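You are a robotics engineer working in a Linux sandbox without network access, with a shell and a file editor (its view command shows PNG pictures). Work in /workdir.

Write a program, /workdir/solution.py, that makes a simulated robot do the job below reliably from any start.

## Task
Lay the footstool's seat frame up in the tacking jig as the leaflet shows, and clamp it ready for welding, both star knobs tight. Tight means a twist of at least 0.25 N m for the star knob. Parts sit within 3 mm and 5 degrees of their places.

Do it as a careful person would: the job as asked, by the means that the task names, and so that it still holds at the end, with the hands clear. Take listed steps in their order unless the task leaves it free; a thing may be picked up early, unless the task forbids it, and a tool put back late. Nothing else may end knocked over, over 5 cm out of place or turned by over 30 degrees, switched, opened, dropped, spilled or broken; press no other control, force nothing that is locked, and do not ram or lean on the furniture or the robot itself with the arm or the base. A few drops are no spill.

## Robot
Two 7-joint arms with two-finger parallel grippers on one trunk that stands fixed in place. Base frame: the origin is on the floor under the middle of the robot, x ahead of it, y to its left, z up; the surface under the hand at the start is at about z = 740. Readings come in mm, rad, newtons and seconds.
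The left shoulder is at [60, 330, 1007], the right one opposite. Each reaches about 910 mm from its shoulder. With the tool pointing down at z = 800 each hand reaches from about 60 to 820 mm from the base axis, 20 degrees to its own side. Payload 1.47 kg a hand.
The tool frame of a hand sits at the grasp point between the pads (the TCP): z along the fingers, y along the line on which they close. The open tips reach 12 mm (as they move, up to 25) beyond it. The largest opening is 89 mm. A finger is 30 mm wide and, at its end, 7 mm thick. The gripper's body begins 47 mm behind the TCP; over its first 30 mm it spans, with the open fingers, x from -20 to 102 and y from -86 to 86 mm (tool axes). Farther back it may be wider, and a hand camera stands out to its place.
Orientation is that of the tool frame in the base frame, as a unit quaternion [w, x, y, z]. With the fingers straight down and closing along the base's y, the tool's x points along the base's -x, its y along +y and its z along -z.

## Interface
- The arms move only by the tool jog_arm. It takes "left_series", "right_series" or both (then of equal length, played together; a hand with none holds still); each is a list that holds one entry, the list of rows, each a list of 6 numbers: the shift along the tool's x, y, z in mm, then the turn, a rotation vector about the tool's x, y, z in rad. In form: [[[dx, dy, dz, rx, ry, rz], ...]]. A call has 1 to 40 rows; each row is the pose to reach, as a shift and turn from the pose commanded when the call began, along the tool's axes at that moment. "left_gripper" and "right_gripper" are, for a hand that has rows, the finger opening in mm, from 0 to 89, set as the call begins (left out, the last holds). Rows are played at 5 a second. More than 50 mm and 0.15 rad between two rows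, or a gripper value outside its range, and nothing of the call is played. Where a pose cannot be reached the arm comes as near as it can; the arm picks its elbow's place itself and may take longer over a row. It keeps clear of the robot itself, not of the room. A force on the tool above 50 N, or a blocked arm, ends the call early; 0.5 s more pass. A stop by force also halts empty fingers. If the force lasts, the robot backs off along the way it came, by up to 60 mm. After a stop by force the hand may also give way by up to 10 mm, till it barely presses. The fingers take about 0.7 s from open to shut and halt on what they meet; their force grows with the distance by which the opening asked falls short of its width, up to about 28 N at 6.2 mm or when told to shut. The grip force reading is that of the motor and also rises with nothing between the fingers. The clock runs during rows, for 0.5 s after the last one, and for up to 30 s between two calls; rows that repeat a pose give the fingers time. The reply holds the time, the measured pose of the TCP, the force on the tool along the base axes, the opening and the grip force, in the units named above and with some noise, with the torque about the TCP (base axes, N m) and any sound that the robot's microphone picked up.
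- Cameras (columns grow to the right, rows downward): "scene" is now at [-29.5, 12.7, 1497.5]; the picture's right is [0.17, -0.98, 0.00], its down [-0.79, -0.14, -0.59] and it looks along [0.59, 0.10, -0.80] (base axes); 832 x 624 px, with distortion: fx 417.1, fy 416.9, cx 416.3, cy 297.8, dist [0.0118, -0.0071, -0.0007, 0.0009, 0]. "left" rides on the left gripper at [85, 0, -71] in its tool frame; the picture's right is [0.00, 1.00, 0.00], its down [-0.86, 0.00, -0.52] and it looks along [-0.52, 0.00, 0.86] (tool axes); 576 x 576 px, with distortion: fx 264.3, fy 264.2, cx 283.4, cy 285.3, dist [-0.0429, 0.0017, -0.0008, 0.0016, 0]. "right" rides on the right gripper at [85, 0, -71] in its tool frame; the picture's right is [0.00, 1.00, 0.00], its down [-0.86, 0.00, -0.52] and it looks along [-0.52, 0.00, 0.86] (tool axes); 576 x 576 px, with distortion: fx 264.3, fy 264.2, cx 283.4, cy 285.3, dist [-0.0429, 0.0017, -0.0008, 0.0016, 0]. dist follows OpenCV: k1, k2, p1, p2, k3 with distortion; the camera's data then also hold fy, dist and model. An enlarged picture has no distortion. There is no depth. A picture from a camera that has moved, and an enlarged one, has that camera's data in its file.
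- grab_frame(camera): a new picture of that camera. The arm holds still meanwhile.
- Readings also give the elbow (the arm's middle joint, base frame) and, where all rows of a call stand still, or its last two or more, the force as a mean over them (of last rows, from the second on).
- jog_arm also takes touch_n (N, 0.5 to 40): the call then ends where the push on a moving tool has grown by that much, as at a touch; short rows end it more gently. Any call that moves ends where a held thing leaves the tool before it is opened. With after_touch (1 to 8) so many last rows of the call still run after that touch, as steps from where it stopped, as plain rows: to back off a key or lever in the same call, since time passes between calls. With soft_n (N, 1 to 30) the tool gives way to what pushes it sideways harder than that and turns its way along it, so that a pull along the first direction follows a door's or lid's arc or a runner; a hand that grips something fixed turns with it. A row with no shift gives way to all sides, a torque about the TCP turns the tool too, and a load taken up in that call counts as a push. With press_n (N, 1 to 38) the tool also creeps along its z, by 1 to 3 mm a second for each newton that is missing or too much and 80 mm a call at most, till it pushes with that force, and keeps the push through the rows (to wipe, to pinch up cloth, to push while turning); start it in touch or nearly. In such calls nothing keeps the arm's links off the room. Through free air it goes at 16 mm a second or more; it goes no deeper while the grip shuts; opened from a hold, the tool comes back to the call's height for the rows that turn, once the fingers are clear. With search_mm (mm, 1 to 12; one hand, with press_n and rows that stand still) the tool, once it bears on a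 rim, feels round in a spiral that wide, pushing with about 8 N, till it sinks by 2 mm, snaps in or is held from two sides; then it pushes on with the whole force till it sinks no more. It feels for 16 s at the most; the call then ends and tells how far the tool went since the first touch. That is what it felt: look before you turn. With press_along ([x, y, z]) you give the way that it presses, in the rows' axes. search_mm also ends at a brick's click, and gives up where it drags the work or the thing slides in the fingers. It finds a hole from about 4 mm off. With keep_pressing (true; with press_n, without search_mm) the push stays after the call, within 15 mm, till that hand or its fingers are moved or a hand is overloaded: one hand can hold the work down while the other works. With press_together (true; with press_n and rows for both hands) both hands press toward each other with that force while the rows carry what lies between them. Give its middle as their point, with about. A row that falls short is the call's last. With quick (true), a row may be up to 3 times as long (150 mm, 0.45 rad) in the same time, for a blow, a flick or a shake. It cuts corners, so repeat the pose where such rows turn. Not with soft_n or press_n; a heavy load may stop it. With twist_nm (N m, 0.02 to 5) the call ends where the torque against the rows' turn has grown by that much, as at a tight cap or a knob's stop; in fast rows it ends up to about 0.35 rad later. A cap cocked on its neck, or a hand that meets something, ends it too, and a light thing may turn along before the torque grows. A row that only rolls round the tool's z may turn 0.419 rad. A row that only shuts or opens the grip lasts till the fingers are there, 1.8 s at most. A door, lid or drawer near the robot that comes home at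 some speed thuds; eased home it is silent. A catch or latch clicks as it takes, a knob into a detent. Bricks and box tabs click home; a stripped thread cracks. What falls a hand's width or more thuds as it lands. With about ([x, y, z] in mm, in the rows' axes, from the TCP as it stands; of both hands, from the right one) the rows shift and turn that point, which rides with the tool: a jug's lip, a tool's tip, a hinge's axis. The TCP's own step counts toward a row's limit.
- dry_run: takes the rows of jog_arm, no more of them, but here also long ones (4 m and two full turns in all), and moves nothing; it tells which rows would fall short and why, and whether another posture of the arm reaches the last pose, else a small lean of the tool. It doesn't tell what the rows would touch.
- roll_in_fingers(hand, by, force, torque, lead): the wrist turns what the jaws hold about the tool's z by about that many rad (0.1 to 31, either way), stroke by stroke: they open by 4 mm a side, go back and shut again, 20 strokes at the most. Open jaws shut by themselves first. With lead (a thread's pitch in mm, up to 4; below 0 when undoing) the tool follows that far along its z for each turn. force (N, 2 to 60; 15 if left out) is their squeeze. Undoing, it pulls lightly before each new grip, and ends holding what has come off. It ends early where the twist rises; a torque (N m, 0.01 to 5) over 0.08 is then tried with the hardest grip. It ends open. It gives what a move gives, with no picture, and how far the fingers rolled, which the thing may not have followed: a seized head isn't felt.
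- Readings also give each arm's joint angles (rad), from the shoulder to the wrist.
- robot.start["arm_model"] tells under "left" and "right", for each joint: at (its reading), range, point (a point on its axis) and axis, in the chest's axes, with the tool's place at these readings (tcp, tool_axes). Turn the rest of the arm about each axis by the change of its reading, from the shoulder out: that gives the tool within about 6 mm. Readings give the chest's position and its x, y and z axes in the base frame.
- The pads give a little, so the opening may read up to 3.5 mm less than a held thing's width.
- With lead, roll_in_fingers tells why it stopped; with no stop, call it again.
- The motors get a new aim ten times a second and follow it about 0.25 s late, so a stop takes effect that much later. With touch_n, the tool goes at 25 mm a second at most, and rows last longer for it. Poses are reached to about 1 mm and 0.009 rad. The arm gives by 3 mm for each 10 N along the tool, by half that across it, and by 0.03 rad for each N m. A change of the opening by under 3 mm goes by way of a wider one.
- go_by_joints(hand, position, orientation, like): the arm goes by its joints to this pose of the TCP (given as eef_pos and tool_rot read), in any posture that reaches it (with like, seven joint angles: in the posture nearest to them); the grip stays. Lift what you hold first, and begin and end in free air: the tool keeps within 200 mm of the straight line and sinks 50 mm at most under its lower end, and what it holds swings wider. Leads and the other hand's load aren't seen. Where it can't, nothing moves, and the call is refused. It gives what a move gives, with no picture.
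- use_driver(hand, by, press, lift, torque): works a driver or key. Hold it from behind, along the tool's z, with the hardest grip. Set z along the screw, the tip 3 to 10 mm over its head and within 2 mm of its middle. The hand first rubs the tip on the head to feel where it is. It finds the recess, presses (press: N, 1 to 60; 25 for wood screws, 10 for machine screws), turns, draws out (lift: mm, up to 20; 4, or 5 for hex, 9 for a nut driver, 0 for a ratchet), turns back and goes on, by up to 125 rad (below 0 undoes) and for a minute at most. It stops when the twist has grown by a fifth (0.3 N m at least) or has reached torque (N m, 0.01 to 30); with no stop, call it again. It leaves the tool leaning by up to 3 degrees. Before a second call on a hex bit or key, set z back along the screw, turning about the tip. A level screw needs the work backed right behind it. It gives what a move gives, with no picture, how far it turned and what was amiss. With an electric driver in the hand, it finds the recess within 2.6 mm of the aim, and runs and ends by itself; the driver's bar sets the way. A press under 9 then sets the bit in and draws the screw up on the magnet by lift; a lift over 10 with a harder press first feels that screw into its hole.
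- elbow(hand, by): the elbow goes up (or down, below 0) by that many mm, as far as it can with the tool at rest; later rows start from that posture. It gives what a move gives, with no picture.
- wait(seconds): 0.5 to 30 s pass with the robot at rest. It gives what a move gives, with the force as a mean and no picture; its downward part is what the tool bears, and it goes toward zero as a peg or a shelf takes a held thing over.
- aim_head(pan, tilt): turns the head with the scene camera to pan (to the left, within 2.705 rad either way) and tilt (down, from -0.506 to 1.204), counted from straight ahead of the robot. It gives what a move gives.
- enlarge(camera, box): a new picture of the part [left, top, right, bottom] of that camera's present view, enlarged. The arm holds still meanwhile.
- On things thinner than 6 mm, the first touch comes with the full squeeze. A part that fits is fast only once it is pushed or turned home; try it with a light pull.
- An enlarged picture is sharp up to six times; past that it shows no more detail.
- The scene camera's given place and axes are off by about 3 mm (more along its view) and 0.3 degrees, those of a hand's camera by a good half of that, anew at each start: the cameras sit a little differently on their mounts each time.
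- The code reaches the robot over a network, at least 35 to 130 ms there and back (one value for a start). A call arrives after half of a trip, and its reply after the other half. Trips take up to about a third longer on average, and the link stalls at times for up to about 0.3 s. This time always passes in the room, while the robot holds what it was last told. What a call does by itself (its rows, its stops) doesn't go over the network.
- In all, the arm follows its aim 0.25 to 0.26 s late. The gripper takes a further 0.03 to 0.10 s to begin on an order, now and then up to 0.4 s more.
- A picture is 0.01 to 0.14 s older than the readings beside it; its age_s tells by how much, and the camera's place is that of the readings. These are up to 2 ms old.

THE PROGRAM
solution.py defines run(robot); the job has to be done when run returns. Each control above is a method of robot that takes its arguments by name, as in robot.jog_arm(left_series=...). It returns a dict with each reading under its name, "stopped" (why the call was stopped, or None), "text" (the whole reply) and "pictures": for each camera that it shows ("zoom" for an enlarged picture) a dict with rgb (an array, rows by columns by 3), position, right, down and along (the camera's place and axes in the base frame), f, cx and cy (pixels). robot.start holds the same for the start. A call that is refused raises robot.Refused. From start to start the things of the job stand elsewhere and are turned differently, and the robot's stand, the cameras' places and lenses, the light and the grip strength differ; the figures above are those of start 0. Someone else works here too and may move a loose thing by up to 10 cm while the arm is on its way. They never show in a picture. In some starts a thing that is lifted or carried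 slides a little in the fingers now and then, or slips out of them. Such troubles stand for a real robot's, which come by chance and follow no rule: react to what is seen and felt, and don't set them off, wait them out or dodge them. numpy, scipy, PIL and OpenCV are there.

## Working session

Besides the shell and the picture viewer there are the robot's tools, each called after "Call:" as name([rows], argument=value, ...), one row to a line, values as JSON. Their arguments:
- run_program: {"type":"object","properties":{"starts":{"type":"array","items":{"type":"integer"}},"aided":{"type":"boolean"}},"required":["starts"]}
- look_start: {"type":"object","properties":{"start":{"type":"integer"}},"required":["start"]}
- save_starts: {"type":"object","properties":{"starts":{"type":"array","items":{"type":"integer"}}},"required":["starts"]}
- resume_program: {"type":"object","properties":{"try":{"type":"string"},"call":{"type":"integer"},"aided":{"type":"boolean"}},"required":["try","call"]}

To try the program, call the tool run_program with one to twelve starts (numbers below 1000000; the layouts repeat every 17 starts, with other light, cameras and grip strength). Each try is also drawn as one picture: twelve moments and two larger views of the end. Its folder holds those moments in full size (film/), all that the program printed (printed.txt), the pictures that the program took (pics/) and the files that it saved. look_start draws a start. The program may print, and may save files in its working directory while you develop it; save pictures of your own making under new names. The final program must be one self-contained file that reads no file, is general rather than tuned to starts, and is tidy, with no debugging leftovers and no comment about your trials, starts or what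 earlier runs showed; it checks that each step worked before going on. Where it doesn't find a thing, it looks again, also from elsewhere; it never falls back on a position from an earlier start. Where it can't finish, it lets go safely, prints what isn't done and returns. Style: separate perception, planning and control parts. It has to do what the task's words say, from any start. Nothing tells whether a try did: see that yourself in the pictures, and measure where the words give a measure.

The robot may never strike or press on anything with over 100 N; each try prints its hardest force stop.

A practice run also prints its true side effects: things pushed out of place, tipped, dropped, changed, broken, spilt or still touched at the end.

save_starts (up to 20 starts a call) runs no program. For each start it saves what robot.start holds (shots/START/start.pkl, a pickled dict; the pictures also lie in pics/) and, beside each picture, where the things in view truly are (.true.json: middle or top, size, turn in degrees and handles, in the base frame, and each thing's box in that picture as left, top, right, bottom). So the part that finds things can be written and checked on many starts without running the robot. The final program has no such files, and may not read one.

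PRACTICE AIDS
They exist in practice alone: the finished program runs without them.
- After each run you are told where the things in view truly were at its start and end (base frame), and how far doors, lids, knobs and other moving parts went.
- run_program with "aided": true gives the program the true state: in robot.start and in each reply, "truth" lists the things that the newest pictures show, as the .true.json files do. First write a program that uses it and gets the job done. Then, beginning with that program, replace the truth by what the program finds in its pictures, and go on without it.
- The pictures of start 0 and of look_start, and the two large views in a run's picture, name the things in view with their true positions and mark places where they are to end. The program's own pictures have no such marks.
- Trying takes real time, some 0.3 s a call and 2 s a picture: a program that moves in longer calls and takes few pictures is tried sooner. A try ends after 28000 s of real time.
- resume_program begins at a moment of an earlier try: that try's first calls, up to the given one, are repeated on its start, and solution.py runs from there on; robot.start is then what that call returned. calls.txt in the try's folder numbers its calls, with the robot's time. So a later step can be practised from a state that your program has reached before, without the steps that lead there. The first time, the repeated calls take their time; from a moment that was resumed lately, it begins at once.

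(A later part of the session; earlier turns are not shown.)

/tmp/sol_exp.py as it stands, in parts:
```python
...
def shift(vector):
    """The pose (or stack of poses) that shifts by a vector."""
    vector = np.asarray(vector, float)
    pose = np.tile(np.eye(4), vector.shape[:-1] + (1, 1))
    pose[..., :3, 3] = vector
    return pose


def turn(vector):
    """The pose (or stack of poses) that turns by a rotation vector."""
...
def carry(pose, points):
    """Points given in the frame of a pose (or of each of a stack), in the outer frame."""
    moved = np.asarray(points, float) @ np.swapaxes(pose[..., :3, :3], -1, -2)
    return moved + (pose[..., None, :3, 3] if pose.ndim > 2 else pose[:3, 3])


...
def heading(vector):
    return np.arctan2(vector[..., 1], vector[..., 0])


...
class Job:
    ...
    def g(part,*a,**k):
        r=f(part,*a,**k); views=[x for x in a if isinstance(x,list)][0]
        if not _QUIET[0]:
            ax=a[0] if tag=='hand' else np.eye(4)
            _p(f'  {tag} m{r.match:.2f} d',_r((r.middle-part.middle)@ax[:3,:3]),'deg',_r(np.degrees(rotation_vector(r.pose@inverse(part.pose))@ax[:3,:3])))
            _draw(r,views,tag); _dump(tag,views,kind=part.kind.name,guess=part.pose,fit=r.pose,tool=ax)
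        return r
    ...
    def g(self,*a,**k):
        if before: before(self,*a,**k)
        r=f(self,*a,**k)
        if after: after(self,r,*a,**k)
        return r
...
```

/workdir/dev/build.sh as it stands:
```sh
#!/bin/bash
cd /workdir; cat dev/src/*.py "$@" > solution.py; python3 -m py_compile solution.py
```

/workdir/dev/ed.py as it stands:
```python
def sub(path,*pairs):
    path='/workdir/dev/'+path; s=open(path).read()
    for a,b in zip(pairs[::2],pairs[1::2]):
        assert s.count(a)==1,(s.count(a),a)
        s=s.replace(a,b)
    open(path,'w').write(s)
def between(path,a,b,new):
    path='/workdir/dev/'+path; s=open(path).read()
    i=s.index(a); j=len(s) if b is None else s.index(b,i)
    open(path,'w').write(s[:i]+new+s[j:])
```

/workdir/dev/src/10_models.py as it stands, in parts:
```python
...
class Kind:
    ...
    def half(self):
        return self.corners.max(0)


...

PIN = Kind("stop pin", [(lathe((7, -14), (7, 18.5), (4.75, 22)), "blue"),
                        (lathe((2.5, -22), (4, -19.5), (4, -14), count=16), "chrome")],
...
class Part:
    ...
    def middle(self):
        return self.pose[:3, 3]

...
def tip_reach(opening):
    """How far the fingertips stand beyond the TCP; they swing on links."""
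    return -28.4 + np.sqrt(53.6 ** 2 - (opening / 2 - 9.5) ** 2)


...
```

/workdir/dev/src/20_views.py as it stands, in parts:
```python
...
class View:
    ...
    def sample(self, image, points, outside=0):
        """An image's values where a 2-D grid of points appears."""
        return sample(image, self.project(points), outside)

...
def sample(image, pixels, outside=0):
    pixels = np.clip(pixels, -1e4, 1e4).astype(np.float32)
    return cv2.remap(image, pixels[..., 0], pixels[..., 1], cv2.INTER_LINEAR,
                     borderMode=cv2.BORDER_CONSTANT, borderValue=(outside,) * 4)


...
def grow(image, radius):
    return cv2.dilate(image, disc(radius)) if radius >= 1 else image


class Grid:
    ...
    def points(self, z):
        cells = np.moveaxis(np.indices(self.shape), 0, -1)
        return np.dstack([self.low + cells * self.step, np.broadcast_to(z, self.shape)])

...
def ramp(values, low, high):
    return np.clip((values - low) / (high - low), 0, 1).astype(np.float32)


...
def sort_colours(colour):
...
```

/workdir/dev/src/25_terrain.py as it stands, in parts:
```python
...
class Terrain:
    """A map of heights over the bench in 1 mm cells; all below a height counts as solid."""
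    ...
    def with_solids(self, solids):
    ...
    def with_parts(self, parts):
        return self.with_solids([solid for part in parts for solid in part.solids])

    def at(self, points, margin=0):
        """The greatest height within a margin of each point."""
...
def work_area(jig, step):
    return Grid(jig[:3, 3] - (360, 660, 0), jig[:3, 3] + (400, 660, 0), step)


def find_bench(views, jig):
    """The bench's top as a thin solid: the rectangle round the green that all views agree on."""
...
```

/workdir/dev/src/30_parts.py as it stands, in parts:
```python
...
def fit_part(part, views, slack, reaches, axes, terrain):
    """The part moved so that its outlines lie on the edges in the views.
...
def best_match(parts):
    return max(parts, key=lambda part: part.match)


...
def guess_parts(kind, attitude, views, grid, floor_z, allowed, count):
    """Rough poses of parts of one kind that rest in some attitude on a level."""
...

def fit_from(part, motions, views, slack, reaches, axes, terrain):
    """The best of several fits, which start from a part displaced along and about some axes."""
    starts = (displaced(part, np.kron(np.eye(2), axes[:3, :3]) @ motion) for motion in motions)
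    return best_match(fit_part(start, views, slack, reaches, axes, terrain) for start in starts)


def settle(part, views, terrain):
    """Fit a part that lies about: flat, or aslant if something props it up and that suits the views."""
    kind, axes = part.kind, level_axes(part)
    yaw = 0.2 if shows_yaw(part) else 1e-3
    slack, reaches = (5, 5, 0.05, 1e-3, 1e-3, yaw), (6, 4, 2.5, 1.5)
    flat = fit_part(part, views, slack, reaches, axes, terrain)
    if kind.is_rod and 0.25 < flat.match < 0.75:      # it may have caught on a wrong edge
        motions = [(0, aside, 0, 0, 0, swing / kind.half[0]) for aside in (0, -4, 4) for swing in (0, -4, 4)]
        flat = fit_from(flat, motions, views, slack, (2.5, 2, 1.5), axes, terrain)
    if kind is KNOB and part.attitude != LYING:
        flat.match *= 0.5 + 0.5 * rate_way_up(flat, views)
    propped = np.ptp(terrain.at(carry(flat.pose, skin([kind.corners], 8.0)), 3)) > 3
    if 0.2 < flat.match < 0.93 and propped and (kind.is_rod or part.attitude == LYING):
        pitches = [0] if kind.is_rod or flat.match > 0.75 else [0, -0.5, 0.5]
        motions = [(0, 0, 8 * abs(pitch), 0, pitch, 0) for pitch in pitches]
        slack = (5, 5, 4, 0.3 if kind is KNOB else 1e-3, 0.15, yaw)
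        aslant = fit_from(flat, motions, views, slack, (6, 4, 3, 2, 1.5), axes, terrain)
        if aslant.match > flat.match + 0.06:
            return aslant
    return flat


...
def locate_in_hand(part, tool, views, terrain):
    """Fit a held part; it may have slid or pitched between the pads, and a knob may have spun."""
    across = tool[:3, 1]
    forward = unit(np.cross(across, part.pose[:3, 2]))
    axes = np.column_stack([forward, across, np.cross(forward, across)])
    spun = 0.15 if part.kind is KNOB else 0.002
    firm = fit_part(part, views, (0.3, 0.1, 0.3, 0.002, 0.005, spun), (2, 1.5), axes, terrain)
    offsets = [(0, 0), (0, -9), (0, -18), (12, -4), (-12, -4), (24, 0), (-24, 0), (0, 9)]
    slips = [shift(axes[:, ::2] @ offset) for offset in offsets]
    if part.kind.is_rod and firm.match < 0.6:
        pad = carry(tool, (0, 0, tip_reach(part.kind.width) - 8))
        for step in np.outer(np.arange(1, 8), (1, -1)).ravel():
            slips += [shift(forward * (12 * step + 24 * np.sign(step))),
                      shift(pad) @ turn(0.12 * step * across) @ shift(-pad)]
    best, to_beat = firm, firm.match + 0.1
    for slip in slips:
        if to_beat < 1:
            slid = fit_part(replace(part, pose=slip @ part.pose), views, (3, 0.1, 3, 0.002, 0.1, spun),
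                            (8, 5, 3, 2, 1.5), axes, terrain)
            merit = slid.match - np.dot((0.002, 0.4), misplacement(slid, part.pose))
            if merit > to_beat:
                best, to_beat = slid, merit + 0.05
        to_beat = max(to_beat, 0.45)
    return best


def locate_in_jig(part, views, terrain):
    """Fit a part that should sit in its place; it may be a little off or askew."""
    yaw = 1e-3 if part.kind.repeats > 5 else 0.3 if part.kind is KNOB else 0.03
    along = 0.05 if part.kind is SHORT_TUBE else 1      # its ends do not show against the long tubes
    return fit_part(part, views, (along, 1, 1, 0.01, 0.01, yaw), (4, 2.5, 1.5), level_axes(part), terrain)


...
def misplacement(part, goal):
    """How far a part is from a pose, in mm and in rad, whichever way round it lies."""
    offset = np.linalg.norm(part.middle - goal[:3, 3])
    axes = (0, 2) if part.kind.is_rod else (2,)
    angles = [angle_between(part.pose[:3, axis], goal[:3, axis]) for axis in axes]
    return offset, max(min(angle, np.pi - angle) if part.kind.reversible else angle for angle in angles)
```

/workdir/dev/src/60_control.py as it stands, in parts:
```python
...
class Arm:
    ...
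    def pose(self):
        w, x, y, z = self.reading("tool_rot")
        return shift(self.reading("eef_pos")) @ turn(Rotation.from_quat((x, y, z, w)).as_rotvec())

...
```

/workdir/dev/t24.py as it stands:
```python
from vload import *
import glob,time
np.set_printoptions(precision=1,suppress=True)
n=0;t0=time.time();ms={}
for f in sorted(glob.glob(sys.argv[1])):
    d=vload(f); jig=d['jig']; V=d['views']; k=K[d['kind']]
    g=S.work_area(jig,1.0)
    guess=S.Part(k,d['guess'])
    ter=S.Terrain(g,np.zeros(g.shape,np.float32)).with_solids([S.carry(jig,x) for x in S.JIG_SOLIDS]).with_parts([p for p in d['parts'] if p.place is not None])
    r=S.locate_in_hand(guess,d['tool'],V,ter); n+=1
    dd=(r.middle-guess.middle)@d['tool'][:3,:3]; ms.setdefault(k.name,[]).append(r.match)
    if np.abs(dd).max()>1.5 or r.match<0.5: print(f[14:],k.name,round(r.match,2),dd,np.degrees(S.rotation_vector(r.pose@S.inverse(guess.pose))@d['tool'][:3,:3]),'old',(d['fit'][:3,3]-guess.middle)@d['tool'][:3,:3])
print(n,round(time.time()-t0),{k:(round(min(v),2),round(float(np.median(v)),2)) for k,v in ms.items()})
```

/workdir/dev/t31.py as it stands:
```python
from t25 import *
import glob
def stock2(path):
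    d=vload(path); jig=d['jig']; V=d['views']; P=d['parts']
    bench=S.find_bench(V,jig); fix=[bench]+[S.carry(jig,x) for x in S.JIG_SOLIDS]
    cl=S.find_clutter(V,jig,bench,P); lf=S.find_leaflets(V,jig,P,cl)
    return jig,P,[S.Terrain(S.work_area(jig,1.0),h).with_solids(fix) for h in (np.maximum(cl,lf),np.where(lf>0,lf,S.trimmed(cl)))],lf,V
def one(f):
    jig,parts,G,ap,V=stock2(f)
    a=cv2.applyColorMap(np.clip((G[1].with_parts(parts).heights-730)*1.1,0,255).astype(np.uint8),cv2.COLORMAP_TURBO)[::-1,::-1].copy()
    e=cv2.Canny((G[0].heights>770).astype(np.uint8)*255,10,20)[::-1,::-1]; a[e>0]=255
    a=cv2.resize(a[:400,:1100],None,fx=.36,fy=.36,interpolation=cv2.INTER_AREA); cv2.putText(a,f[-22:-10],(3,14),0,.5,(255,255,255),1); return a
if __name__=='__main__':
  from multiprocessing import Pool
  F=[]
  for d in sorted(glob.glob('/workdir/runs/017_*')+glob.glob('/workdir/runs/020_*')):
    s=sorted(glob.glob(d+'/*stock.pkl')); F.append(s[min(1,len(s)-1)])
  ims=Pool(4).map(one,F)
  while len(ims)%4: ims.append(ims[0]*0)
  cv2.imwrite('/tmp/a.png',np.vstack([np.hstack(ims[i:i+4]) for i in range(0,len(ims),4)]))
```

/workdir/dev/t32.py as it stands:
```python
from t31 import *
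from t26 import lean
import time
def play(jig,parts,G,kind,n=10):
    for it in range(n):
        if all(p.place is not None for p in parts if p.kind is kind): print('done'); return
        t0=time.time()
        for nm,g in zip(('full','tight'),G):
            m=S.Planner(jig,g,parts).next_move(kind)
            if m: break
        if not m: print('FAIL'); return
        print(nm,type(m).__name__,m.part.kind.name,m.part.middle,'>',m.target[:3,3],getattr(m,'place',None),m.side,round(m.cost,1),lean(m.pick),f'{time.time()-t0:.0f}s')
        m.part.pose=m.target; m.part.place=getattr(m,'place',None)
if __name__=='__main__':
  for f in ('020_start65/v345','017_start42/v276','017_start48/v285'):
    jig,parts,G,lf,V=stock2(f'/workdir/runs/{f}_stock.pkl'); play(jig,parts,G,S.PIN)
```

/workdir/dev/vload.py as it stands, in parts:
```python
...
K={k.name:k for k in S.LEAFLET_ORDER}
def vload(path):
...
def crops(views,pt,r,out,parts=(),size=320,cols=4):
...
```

View /tmp/a.png

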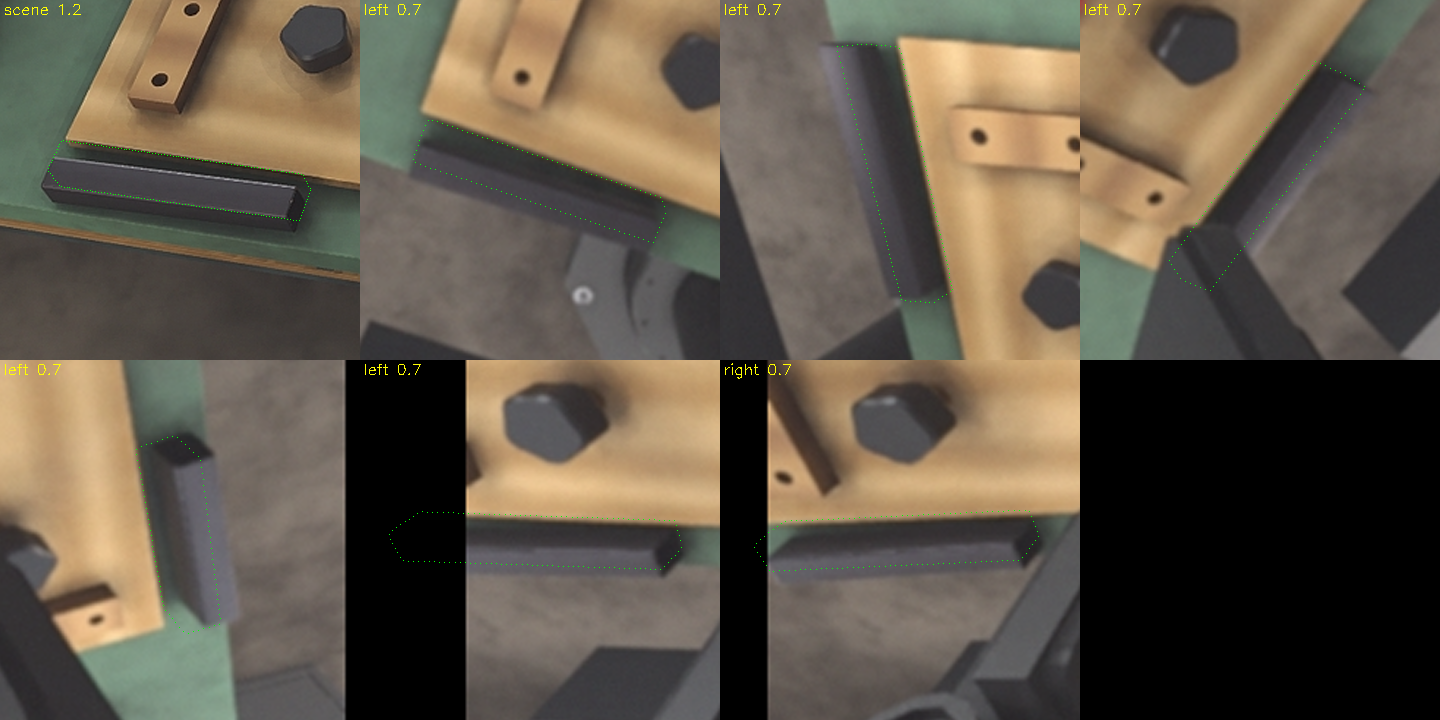

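```bash
cd /workdir/dev && python3 - <<'E'
from ed import *
sub('src/30_parts.py',
'''    if kind.is_rod and 0.25 < flat.match < 0.75:      # it may have caught on a wrong edge
        motions = [(0, aside, 0, 0, 0, swing / kind.half[0]) for aside in (0, -4, 4) for swing in (0, -4, 4)]
        flat = fit_from(flat, motions, views, slack, (2.5, 2, 1.5), axes, terrain)
''','''    if kind.is_rod and 0.25 < flat.match < 0.75:      # it may have caught on the edge of a shadow
        motions = [(0, aside, 0, 0, 0, 0) for aside in (0, -3.5, 3.5, -7, 7)]
        again = fit_from(replace(part, pose=shift(axes[:3, 0] * (flat.middle - part.middle) @ axes[:3, 0]) @ part.pose),
                         motions, views, slack, (3, 2.5, 2, 1.5), axes, terrain)
        flat = best_match([flat, again])
'''.replace('''replace(part, pose=shift(axes[:3, 0] * (flat.middle - part.middle) @ axes[:3, 0]) @ part.pose),
                         motions''','''part, motions'''))
E
cat > t33.py <<'E'
from t32 import *
for n in ('048','224','250'):
    d=vload(f'/workdir/runs/021_start66/v{n}_stock.pkl'); V=d['views']; jig=d['jig']
    bench=S.find_bench(V,jig); g=S.work_area(jig,1.0)
    ter=S.Terrain(g,np.zeros(g.shape,np.float32)).with_solids([bench]+[S.carry(jig,x) for x in S.JIG_SOLIDS])
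    z=740
    ground=ter.at(S.work_area(jig,2.5).points(0.)); borne=(np.abs(ground-z)<3).astype(np.uint8); al=S.grow(borne,8/2.5)*(ground<z+11)
    x=S.guess_parts(S.SHORT_TUBE,'upright',V,S.work_area(jig,2.5),z,al,5)[0][0]
    for i in range(2):
        print(n,x.middle.round(1),np.degrees(S.heading(x.pose[:3,0])).round(1),round(x.match,2))
        x=S.settle(x,V,ter)
E
cd /workdir && bash dev/build.sh && cd dev && python3 t33.py; grep -n "def settle" -A14 src/30_parts.py
```

```text
048 [320.1 392.4 750. ] 92.3 0.0
048 [316.9 395.2 750. ] 92.2 0.7
224 [322.6 392.4 750. ] 92.3 0.0
224 [317.1 395.1 750. ] 92.1 0.66
250 [322.6 392.4 750. ] 92.3 0.0
250 [316.8 395.3 750. ] 91.8 0.66
212:def settle(part, views, terrain):
213-    """Fit a part that lies about: flat, or aslant if something props it up and that suits the views."""
214-    kind, axes = part.kind, level_axes(part)
215-    yaw = 0.2 if shows_yaw(part) else 1e-3
216-    slack, reaches = (5, 5, 0.05, 1e-3, 1e-3, yaw), (6, 4, 2.5, 1.5)
217-    flat = fit_part(part, views, slack, reaches, axes, terrain)
218-    if kind.is_rod and 0.25 < flat.match < 0.75:      # it may have caught on the edge of a shadow
219-        motions = [(0, aside, 0, 0, 0, 0) for aside in (0, -3.5, 3.5, -7, 7)]
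220-        again = fit_from(part, motions, views, slack, (3, 2.5, 2, 1.5), axes, terrain)
221-        flat = best_match([flat, again])
222-    if kind is KNOB and part.attitude != LYING:
223-        flat.match *= 0.5 + 0.5 * rate_way_up(flat, views)
224-    propped = np.ptp(terrain.at(carry(flat.pose, skin([kind.corners], 8.0)), 3)) > 3
225-    if 0.2 < flat.match < 0.93 and propped and (kind.is_rod or part.attitude == LYING):
226-        pitches = [0] if kind.is_rod or flat.match > 0.75 else [0, -0.5, 0.5]
```

```bash
cd /workdir/dev && python3 - <<'E'
from ed import *
between('src/30_parts.py','    offsets = [(0, 0), (0, -9)','def locate_in_jig','''    offsets = [(0, 0), (0, -9), (0, -18), (12, -4), (-12, -4), (24, 0), (-24, 0), (0, 9)]
    slips = [shift(axes[:, ::2] @ offset) for offset in offsets]
    pitch_step, pitch_doubt = (0.12, 0.4) if part.kind.is_rod else (0.22, 0.15)
    if firm.match < 0.6:
        pad = carry(tool, (0, 0, tip_reach(part.kind.width) - 8))
        for step in np.outer(np.arange(1, 8), (1, -1)).ravel():
            slips += [shift(forward * (12 * step + 24 * np.sign(step)))] * part.kind.is_rod
            slips += [shift(pad) @ turn(pitch_step * step * across) @ shift(-pad)]
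    best, to_beat = firm, firm.match + 0.1
    for slip in slips:
        if to_beat < 1:
            slid = fit_part(replace(part, pose=slip @ part.pose), views, (3, 0.1, 3, 0.002, 0.1, spun),
                            (8, 5, 3, 2, 1.5), axes, terrain)
            merit = slid.match - np.dot((0.002, pitch_doubt), misplacement(slid, part.pose))
            if merit > to_beat:
                best, to_beat = slid, merit + 0.05
        to_beat = max(to_beat, 0.45)
    return best


''')
E
cd /workdir && bash dev/build.sh && cd dev && export OMP_NUM_THREADS=1 && (python3 t24.py '/workdir/runs/021_*/*hand.pkl' > /tmp/a.txt & python3 t24.py '/workdir/runs/020_*/*hand.pkl' > /tmp/b.txt; wait; cat /tmp/a.txt /tmp/b.txt | cut -c1-170); grep -n "\[51[0-9]\|\[52[0-9]" /workdir/runs/021_start68/log.txt | cut -c1-200
```

```text
021_start68/v519_hand.pkl star knob 0.81 [-4.9 -0.1 -0.5] [ -0.3 -45.4  -0.8] old [-0.5  0.  -1. ]
021_start68/v522_hand.pkl star knob 0.49 [0.3 0.  0.1] [ 0.  -0.1 -0.2] old [0.3 0.  0.1]
021_start71/v356_hand.pkl thin tube 0.86 [ 0.5 -0.   2.3] [-0.   1.1 -0. ] old [ 0.5 -0.   2.3]
021_start71/v423_hand.pkl leg socket 0.8 [-0.2 -0.1  6.4] [ 0.  -0.4 -0. ] old [-0.2 -0.1  6.4]
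021_start71/v426_hand.pkl leg socket 0.77 [ 0.1 -0.2  1.9] [ 0.  -0.2 -0. ] old [ 0.1 -0.2  1.9]
021_start71/v445_hand.pkl leg socket 0.86 [-1.4 -0.1 12.2] [ 0.  -0.6 -0. ] old [-1.4 -0.1 12.2]
021_start71/v494_hand.pkl clamp bar 1.0 [ 0.  -0.1  2.3] [-0.   0.   0.1] old [ 0.  -0.1  2.3]
021_start74/v087_hand.pkl stop pin 0.57 [1.5 0.  2.1] [ -0.  -14.5  -0. ] old [-0.1  0.1  0.2]
021_start74/v421_hand.pkl leg socket 0.94 [-1.7 -0.1  1. ] [ 0.  -4.7  0. ] old [-1.7 -0.1  1. ]
021_start75/v165_hand.pkl long tube 0.95 [ 0.3 -0.1  2.2] [-0.  -0.7 -0. ] old [ 0.3 -0.1  2.2]
021_start76/v072_hand.pkl star knob 0.63 [ 1.2 -0.1 -2.2] [-24.4   0.8   6.3] old [ 1.2 -0.1 -2.2]
021_start76/v247_hand.pkl long tube 0.96 [ 0.  -0.2  1.6] [-0.   0.6 -0.2] old [ 0.  -0.2  1.6]
021_start76/v463_hand.pkl leg socket 0.88 [ 7.5  0.  10. ] [ 0.   0.9 -0. ] old [ 7.5  0.  10. ]
021_start76/v619_hand.pkl star knob 0.5 [ 0.1  0.  -0.1] [-0.  -0.1  1.8] old [ 0.1  0.  -0.1]
021_start77/v104_hand.pkl stop pin 0.74 [ 3.  -0.  -0.3] [ 0.  -9.3 -0. ] old [ 3.  -0.  -0.3]
021_start77/v108_hand.pkl stop pin 0.66 [-2.6  0.  -0.3] [-0.  10.1  0. ] old [-2.6  0.  -0.3]
021_start79/v419_hand.pkl clamp bar 1.0 [ 1.2  0.  -7.3] [-0.  -4.9  0. ] old [ 1.2  0.  -7.3]
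249 27 {'stop pin': (0.53, 0.77), 'long tube': (0.87, 0.97), 'short tube': (0.7, 0.86), 'thin tube': (0.66, 0.92), 'leg socket': (0.56, 0.86), 'clamp bar': (0.99, 1.0), '
020_start42/v507_hand.pkl clamp bar 1.0 [-0.6  0.2  3.2] [-0.  -1.3 -0. ] old [-0.6  0.2  3.2]
020_start42/v639_hand.pkl star knob 0.96 [ 0.8 -0.1 -2.4] [-19.4   1.4   3.4] old [ 0.7 -0.  -2.3]
020_start42/v658_hand.pkl star knob 0.88 [-2.2  0.   1.8] [-9.6 -2.4 -4.5] old [-2.2  0.   1.8]
020_start48/v083_hand.pkl stop pin 0.56 [-3.9 -0.  -3.9] [ 0.  19.2  0. ] old [ 0.2 -0.   0.1]
020_start48/v123_hand.pkl stop pin 0.68 [2.2 0.  0.4] [ -0.  -14.1  -0. ] old [0.1 0.1 0.1]
020_start52/v134_hand.pkl stop pin 0.73 [-0.  -0.1  3.9] [ 0.   2.7 -0. ] old [-0.  -0.1  3.9]
020_start52/v403_hand.pkl leg socket 0.76 [ 0.4 -0.1  1.6] [ 0.  -0.1  0. ] old [ 0.4 -0.1  1.6]
020_start57/v181_hand.pkl long tube 0.96 [-0.1 -0.2  2.3] [-0.  -0.6 -0.1] old [-0.1 -0.2  2.3]
020_start57/v199_hand.pkl short tube 0.88 [-0.  -0.   1.9] [-0.  -0.5  0. ] old [-0.  -0.   1.9]
020_start59/v202_hand.pkl stop pin 0.85 [-0.8 -0.1  1.7] [-0.   1.1 -0. ] old [0.1 0.  0.4]
020_start60/v152_hand.pkl long tube 0.97 [-0.2  0.2  2.8] [-0.   0.1 -0.1] old [-0.2  0.2  2.8]
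020_start63/v352_hand.pkl leg socket 1.0 [ 1.8 -0.1  3.4] [ 0.   0.6 -0. ] old [ 1.8 -0.1  3.4]
020_start64/v129_hand.pkl stop pin 0.73 [-5.2 -0.   7.1] [-0.   3.6 -0. ] old [-5.2 -0.   7.1]
020_start64/v539_hand.pkl clamp bar 1.0 [-17.6   0.1   3.9] [ -0.1 -28.8   0. ] old [-17.6   0.1   3.9]
241 26 {'stop pin': (0.51, 0.75), 'long tube': (0.93, 0.97), 'short tube': (0.71, 0.84), 'thin tube': (0.7, 0.87), 'leg socket': (0.69, 0.87), 'clamp bar': (0.99, 1.0), '
69:[281 524] MOVE thin tube upright [523.0, -359.0, 748.0] > 1 right c3.1 lean 30/30 open 20.0
77:[315 602]    new thin tube [522.2, -247.1, 757.5] yaw -179.0 z axis [-0.0, -0.0, 1.0] m 1.0 None
86:[342 655] MOVE thin tube upright [522.0, -247.0, 757.0] > 2 left c3.0 lean 10/10 open 25.0
143:[512 1119]   loose m0.79 d [-0.3, -0.0, 0.0] deg [0.0, 0.0, -2.9]
144:[515 1125]   grip 38.0 27.7 F [0.6, -0.3, -0.3]
145:[519 1131]   hand m0.27 d [-0.5, 0.0, -1.0] deg [0.0, -0.2, 7.5]
146:[522 1133]   hand m0.49 d [0.3, 0.0, 0.1] deg [0.0, -0.1, -0.2]
147:[528 1143]   feel True err [1.5, -0.0, 4.2] 4N
148:[529 1144]   feel False err [0.5, 0.2, 3.4] 9N
```

```bash
cd /workdir/dev && cat > t36.py <<'E'
from vload import *
rows=[]
for f in ('021_start74/v087','020_start48/v083','020_start48/v123'):
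    d=vload(f'/workdir/runs/{f}_hand.pkl'); jig=d['jig']; V=d['views']; k=K[d['kind']]; g=S.work_area(jig,1.0)
    guess=S.Part(k,d['guess'])
    ter=S.Terrain(g,np.zeros(g.shape,np.float32)).with_solids([S.carry(jig,x) for x in S.JIG_SOLIDS]).with_parts([p for p in d['parts'] if p.place is not None])
    r=S.locate_in_hand(guess,d['tool'],V,ter)
    crops(V,guess.middle,35,'/tmp/a.png',[r],300,2); a=cv2.imread('/tmp/a.png')
    crops(V,guess.middle,35,'/tmp/a.png',[S.Part(k,d['fit'])],300,2); rows.append(np.hstack([a,cv2.imread('/tmp/a.png')]))
cv2.imwrite('/tmp/a.png',np.vstack(rows))
E
python3 t36.py; cd /workdir/runs; grep -A5 "^\[87 " 021_start74/log.txt | cut -c1-150;  grep -A7 "^\[83 \|^\[123 " 020_start48/log.txt | cut -c1-150
```

```text
[87 185]   hand m0.40 d [-0.1, 0.1, 0.2] deg [-0.0, -0.0, -0.0]
[91 193]   feel False err [0.1, -0.3, 1.1] 8N
[95 196]   seat m1.00 d [0.4, -0.5, -0.3] deg [-0.0, -0.1, 0.0]
[95 196] MOVE stop pin upright [593.0, 249.0, 772.0] > 0 left c0.2 lean 0/0 open 24.0
[97 202]   loose m0.98 d [0.4, -0.5, -0.0] deg [0.0, 0.0, 0.0]
[102 209]   grip 13.9 27.5 F [-0.6, -0.2, -0.2]
[83 185]   hand m0.13 d [0.2, -0.0, 0.1] deg [-0.0, 0.0, -0.0]
[85 190]   feel True err [-0.3, -1.6, 4.2] 3N
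[89 193]   loose m0.77 d [-0.5, -2.3, -0.0] deg [0.0, -0.0, 0.6]
[89 193] MOVE stop pin upright [415.0, 437.0, 762.0] > 1 left c0.3 lean 0/0 open 24.0
[92 203]   loose m1.00 d [-0.2, -0.0, 0.0] deg [0.0, -0.0, 0.0]
[96 210]   grip 13.8 24.0 F [-0.1, 0.7, 0.5]
[101 221]   hand m0.88 d [0.0, -0.1, 0.2] deg [0.0, -0.1, -0.0]
[107 231]   feel False err [0.4, 0.1, 1.4] 4N
--
[123 267]   hand m0.50 d [0.1, 0.1, 0.1] deg [-0.0, 0.1, 0.0]
[127 276]   feel False err [-0.2, 0.1, 1.5] 4N
[131 279]   seat m1.00 d [-0.2, 0.5, -0.1] deg [-0.1, -0.2, -0.0]
[131 279] MOVE stop pin lying [421.0, 30.0, 757.0] > 0 right c2.5 lean 65/25 open 24.0
[133 285]   loose m0.97 d [0.2, -0.4, -0.0] deg [-0.0, 0.0, -0.1]
[138 293]   grip 13.8 23.8 F [0.1, 0.2, -0.8]
[143 306]   hand m0.82 d [0.2, 0.1, 0.2] deg [-0.0, -0.1, -0.0]
[146 313]   feel False err [-0.3, -0.4, 1.4] 4N
```

View /tmp/a.png

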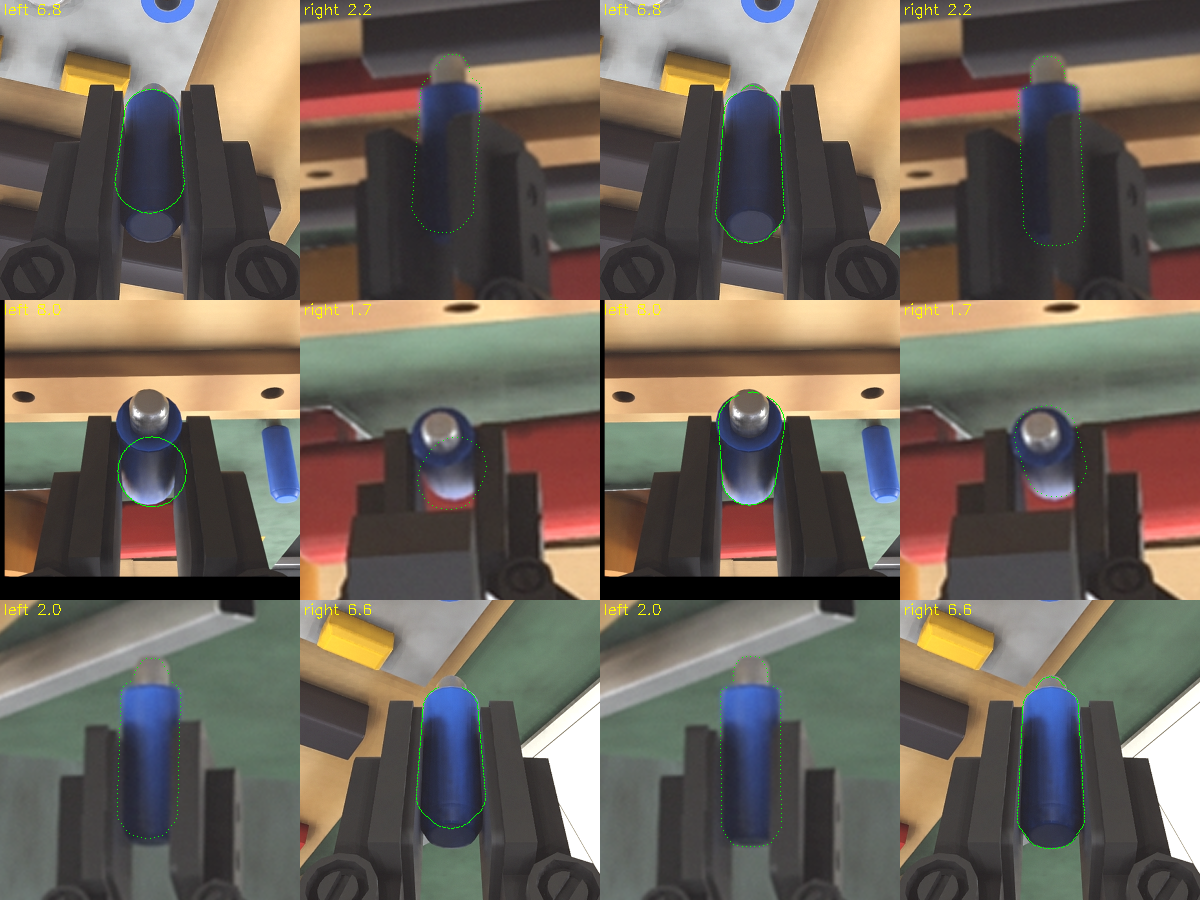

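```bash
cd /workdir/dev && grep -n "def sort_colours" -A28 src/20_views.py; cat > t37.py <<'E'
from vload import *
np.set_printoptions(linewidth=200,suppress=True,precision=2)
for f,i in (('021_start74/v087',0),('020_start48/v083',0),('020_start48/v123',1)):
    d=vload(f'/workdir/runs/{f}_hand.pkl'); v=d['views'][i]; p=S.Part(S.PIN,d['fit'])
    y=d['tool'][:3,1]
    for z in (-10,0,10,17):
        pts=S.carry(p.pose,(0,0,z))+np.outer((0,4,6,9,11),y)
        c=v.sample(v.smooth,pts[None])[0]; print(f,z,c.round().astype(int).tolist(),S.sort_colours(c)['blue'])
E
python3 t37.py
```

```text
169:def sort_colours(colour):
170-    warmth, greenness = tints(colour)
171-    value = colour.mean(-1)
172-    neutral = ramp(np.abs(warmth - 0.05), 0.33, 0.22) * ramp(greenness, 0.08, 0.03)
173-    unlike_floor = ramp(greenness + value / 1000, 0.065, 0.03)
174-    return {"blue": ramp(-warmth, 0.25, 0.55),
175-            "red": ramp(-greenness, 0.12, 0.28) * ramp(warmth, 0.2, 0.45),
176-            "dark": neutral * ramp(value + 500 * greenness, 125, 85) * (0.75 + 0.25 * unlike_floor),
177-            "steel": neutral * ramp(greenness, -0.06, -0.03)
178-            * (0.6 * ramp(value, 50, 105) + 0.4 * ramp(value, 105, 220)),
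179-            "chrome": ramp(np.abs(warmth - 0.2), 0.5, 0.35) * ramp(value, 30, 60),
180-            "brass": ramp(warmth, 0.3, 0.7) * ramp(greenness, -0.1, 0),
181-            "wood": ramp(warmth, 0.22, 0.34) * ramp(greenness, -0.06, -0.01),
182-            "green": ramp(greenness, 0.04, 0.09) * ramp(warmth, 0.4, 0.25),
183-            "white": ramp(value, 130, 150) * ramp(np.abs(warmth), 0.4, 0.3)}
184-
185-
186-def find_jig(view):
187-    """The jig's pose to a few mm, from its pattern of yellow stops on grey; or None."""
188-    grid = Grid((150, -600), (1050, 600), 3.0)
189-    colour = view.level(view.colour, grid, PLATE_Z + STOP_HEIGHT / 2)
190-    warmth = tints(colour)[0]
191-    yellow = ramp(warmth, 0.3, 0.8)
192-    grey = ramp(-np.abs(warmth), -0.35, -0.2) * ramp(colour.mean(-1), 35, 60)
193-    patch = Grid((-210, -210), (210, 210), grid.step)
194-    best = (0.0, None)
195-    for yaw in np.radians(np.arange(-90, 90, 3)):
196-        turned = turn(yaw * Z)
197-        on_stops = sum(patch.footprint(carry(turned, stop)) for stop in STOP_SOLIDS).clip(0, 1)
021_start74/v087 -10 [[43, 47, 66], [43, 43, 58], [46, 45, 56], [44, 41, 41], [48, 45, 45]] [0.44 0.05 0.   0.   0.  ]
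021_start74/v087 0 [[40, 42, 56], [36, 35, 43], [36, 33, 36], [44, 41, 41], [50, 46, 46]] [0.12 0.   0.   0.   0.  ]
021_start74/v087 10 [[41, 41, 55], [36, 35, 44], [35, 32, 36], [44, 41, 43], [49, 46, 46]] [0. 0. 0. 0. 0.]
021_start74/v087 17 [[38, 40, 56], [35, 34, 41], [35, 33, 36], [44, 42, 42], [48, 45, 46]] [0.29 0.   0.   0.   0.  ]
020_start48/v083 -10 [[68, 67, 74], [34, 38, 58], [38, 51, 94], [42, 37, 35], [43, 38, 35]] [0.   0.66 1.   0.   0.  ]
020_start48/v083 0 [[38, 53, 98], [31, 33, 46], [31, 29, 34], [34, 31, 32], [43, 38, 35]] [1.  0.3 0.  0.  0. ]
020_start48/v083 10 [[61, 62, 72], [34, 35, 42], [32, 31, 35], [37, 34, 33], [39, 36, 36]] [0. 0. 0. 0. 0.]
020_start48/v083 17 [[73, 75, 91], [39, 40, 50], [46, 47, 52], [44, 42, 46], [35, 32, 31]] [0. 0. 0. 0. 0.]
020_start48/v123 -10 [[50, 81, 153], [47, 64, 117], [45, 54, 89], [50, 48, 47], [57, 54, 54]] [1. 1. 1. 0. 0.]
020_start48/v123 0 [[45, 59, 106], [35, 44, 75], [30, 30, 39], [48, 46, 45], [55, 54, 52]] [1. 1. 0. 0. 0.]
020_start48/v123 10 [[47, 56, 91], [34, 42, 73], [30, 30, 37], [49, 47, 46], [56, 54, 53]] [1. 1. 0. 0. 0.]
020_start48/v123 17 [[50, 56, 83], [33, 39, 64], [29, 28, 34], [51, 48, 48], [56, 54, 53]] [0.68 1.   0.   0.   0.  ]
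```

```bash
cd /workdir/dev && grep -n '"blue"' src/*.py && python3 - <<'E'
from ed import *
sub('src/20_views.py',
'''    return {"blue": ramp(-warmth, 0.25, 0.55),
''','''    blue = ramp(-warmth, 0.25, 0.55)
    return {"blue": blue,
            "blue, or in shade": np.maximum(blue, 0.2 * ramp(value, 75, 55) * ramp(warmth, 0.15, 0.05)),
''')
sub('src/10_models.py','(4.75, 22)), "blue"),','(4.75, 22)), "blue, or in shade"),')
E
cd /workdir && bash dev/build.sh && cd dev && export OMP_NUM_THREADS=1 && (python3 t24.py '/workdir/runs/021_*/*hand.pkl' > /tmp/a.txt & python3 t24.py '/workdir/runs/020_*/*hand.pkl' > /tmp/b.txt; wait; cat /tmp/a.txt /tmp/b.txt | grep pin | cut -c1-170); python3 t24.py '/workdir/runs/01[789]_*/*hand.pkl' | grep "pin\|knob\|socket" | cut -c1-170
```

```text
src/10_models.py:80:PIN = Kind("stop pin", [(lathe((7, -14), (7, 18.5), (4.75, 22)), "blue"),
src/20_views.py:174:    return {"blue": ramp(-warmth, 0.25, 0.55),
249 24 {'stop pin': (0.59, 0.79), 'long tube': (0.87, 0.97), 'short tube': (0.7, 0.86), 'thin tube': (0.66, 0.92), 'leg socket': (0.56, 0.86), 'clamp bar': (0.99, 1.0), '
020_start48/v083_hand.pkl stop pin 0.59 [-6.2 -0.  -2.4] [-0.  15.7 -0. ] old [ 0.2 -0.   0.1]
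020_start52/v134_hand.pkl stop pin 0.82 [ 0.  -0.1  4.2] [ 0.   1.9 -0. ] old [-0.  -0.1  3.9]
020_start64/v129_hand.pkl stop pin 0.73 [-5.2 -0.   7.1] [-0.   3.6 -0. ] old [-5.2 -0.   7.1]
241 23 {'stop pin': (0.59, 0.82), 'long tube': (0.93, 0.97), 'short tube': (0.71, 0.84), 'thin tube': (0.7, 0.87), 'leg socket': (0.69, 0.87), 'clamp bar': (0.99, 1.0), '
017_start35/v147_hand.pkl stop pin 0.93 [-2.5 -0.2  0.4] [ 0. -6.  0.] old [-0.3 -0.1  0.5]
017_start37/v349_hand.pkl leg socket 0.95 [ 2.9 -0.1  0.4] [ 0.  16.1 -0. ] old [ 2.9 -0.1  0.4]
017_start38/v130_hand.pkl stop pin 0.45 [ 0.4 -0.   0.4] [-0.  0.  0.] old [ 0.3 -0.   0.3]
017_start44/v391_hand.pkl star knob 0.95 [ 0.8 -0.1 -1.6] [-22.7   1.1   2. ] old [ 0.8 -0.1 -1.6]
135 17 {'stop pin': (0.45, 0.81), 'long tube': (0.81, 0.97), 'short tube': (0.69, 0.85), 'thin tube': (0.69, 0.87), 'leg socket': (0.62, 0.87), 'clamp bar': (0.91, 1.0), 
```

```bash
cd /workdir/dev && sed -i "s/for f in (.*):/for f in ('017_start35\/v147','020_start48\/v083','017_start38\/v130'):/" t36.py && python3 t36.py; cd /workdir/runs; grep -B3 -A7 "^\[147 " 017_start35/log.txt | cut -c1-150
```

```text
[137 279] MOVE stop pin lying [420.0, 130.0, 757.0] > 0 left c2.9 lean 45/45 open 24.0
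[139 283]   loose m0.97 d [-0.4, -1.1, -0.0] deg [-0.0, 0.0, 0.0]
[143 290]   grip 13.7 27.6 F [-0.9, 1.3, 0.1]
[147 297]   hand m0.92 d [-0.3, -0.1, 0.5] deg [0.0, 0.1, 0.0]
[153 308]   feel True err [-0.1, -0.3, 2.2] 4N
[157 311]   seat m1.00 d [0.2, -0.1, -0.5] deg [0.0, 0.0, -0.0]
[157 311] MOVE long tube upright [555.0, -115.0, 760.0] > 0 left c0.8 lean 0/0 open 30.0
[159 318]   loose m1.00 d [0.4, 0.0, -0.0] deg [-0.0, -0.0, -0.1]
[162 323]   grip 19.9 28.2 F [0.1, 0.4, 0.5]
[167 330]   hand m0.85 d [-0.3, -0.0, 0.3] deg [-0.0, 0.0, -0.2]
[173 343]   feel False err [-0.7, 0.4, 1.3] 4N
```

View /tmp/a.png

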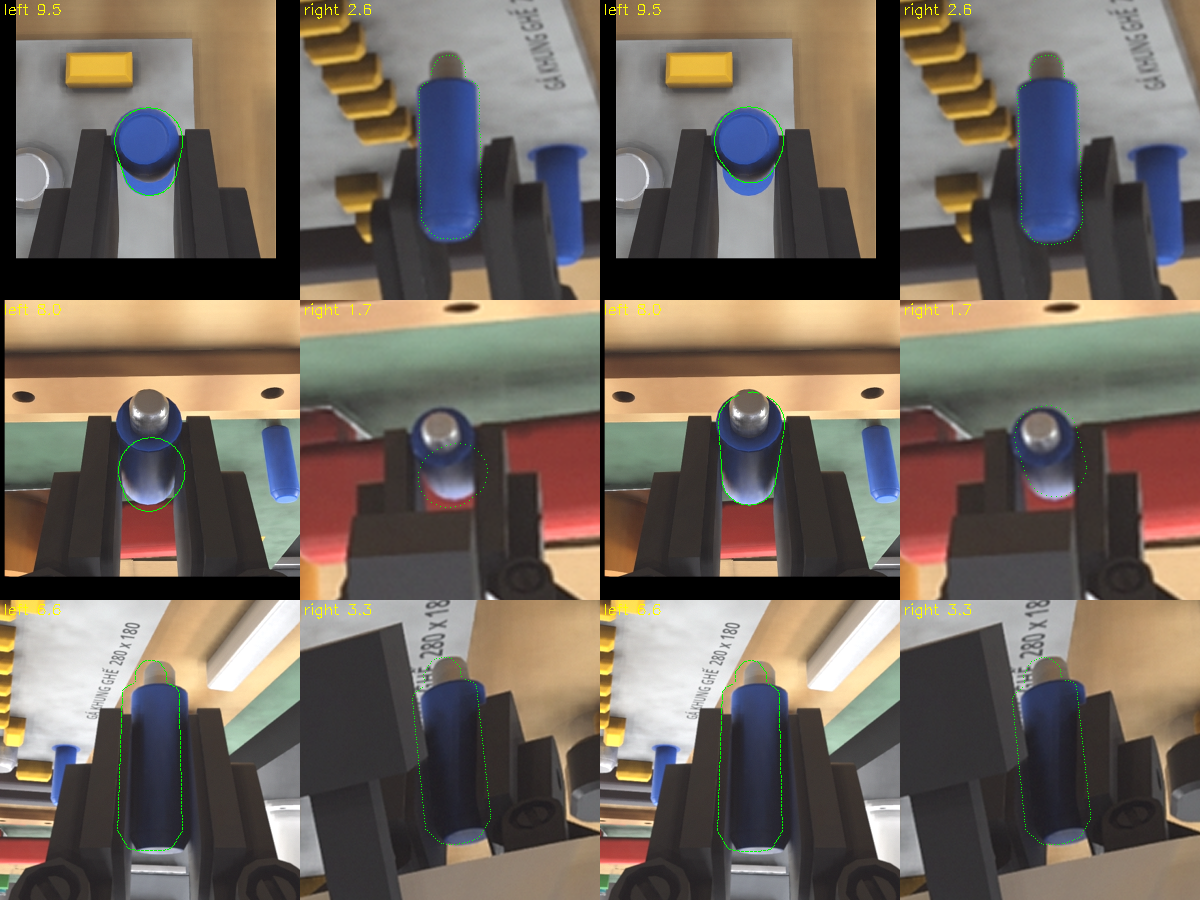

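```bash
cd /workdir/runs; sed -n 147,171p 021_start68/log.txt | cut -c1-170 | uniq -f 2; cat 02[01]_*/log.txt | grep ROLL | sed 's/.*\] *[0-9.None-]* //' | sed 's/[0-9.]\+/N/g' | sort | uniq -c
```

```text
[528 1143]   feel True err [1.5, -0.0, 4.2] 4N
[529 1144]   feel False err [0.5, 0.2, 3.4] 9N
[530 1145]   feel False err [0.6, 0.2, 3.3] 9N
[531 1201]   ROLL [589.9, 167.3, 843.2] 12.915 the grip shut on nothing
[532 1203]   ROLL [589.9, 167.2, 843.2] None the jaws are shut, and hold nothing
[544 1228]   ROLL [589.9, 167.3, 843.2] None the jaws are shut, and hold nothing
[545 1230]   ROLL [589.9, 167.2, 843.2] None the jaws are shut, and hold nothing
[547 1234]   ROLL [589.9, 167.3, 843.2] None the jaws are shut, and hold nothing
[548 1236]   ROLL [589.9, 167.2, 843.2] None the jaws are shut, and hold nothing
[549 1238]   ROLL [589.9, 167.3, 843.2] None the jaws are shut, and hold nothing
[550 1240]   ROLL [589.9, 167.2, 843.2] None the jaws are shut, and hold nothing
[550 1240] TROUBLE a star knob does not come tight [0.0, 56.8]
[578 1303] STOCK 19 placed 18 jig [589.98, 90.03, 766.22] real 1877
     80 
      1 the grip shut on nothing
     19 the jaws are shut, and hold nothing
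     40 the twist at the wrist rose to the torque asked for
```

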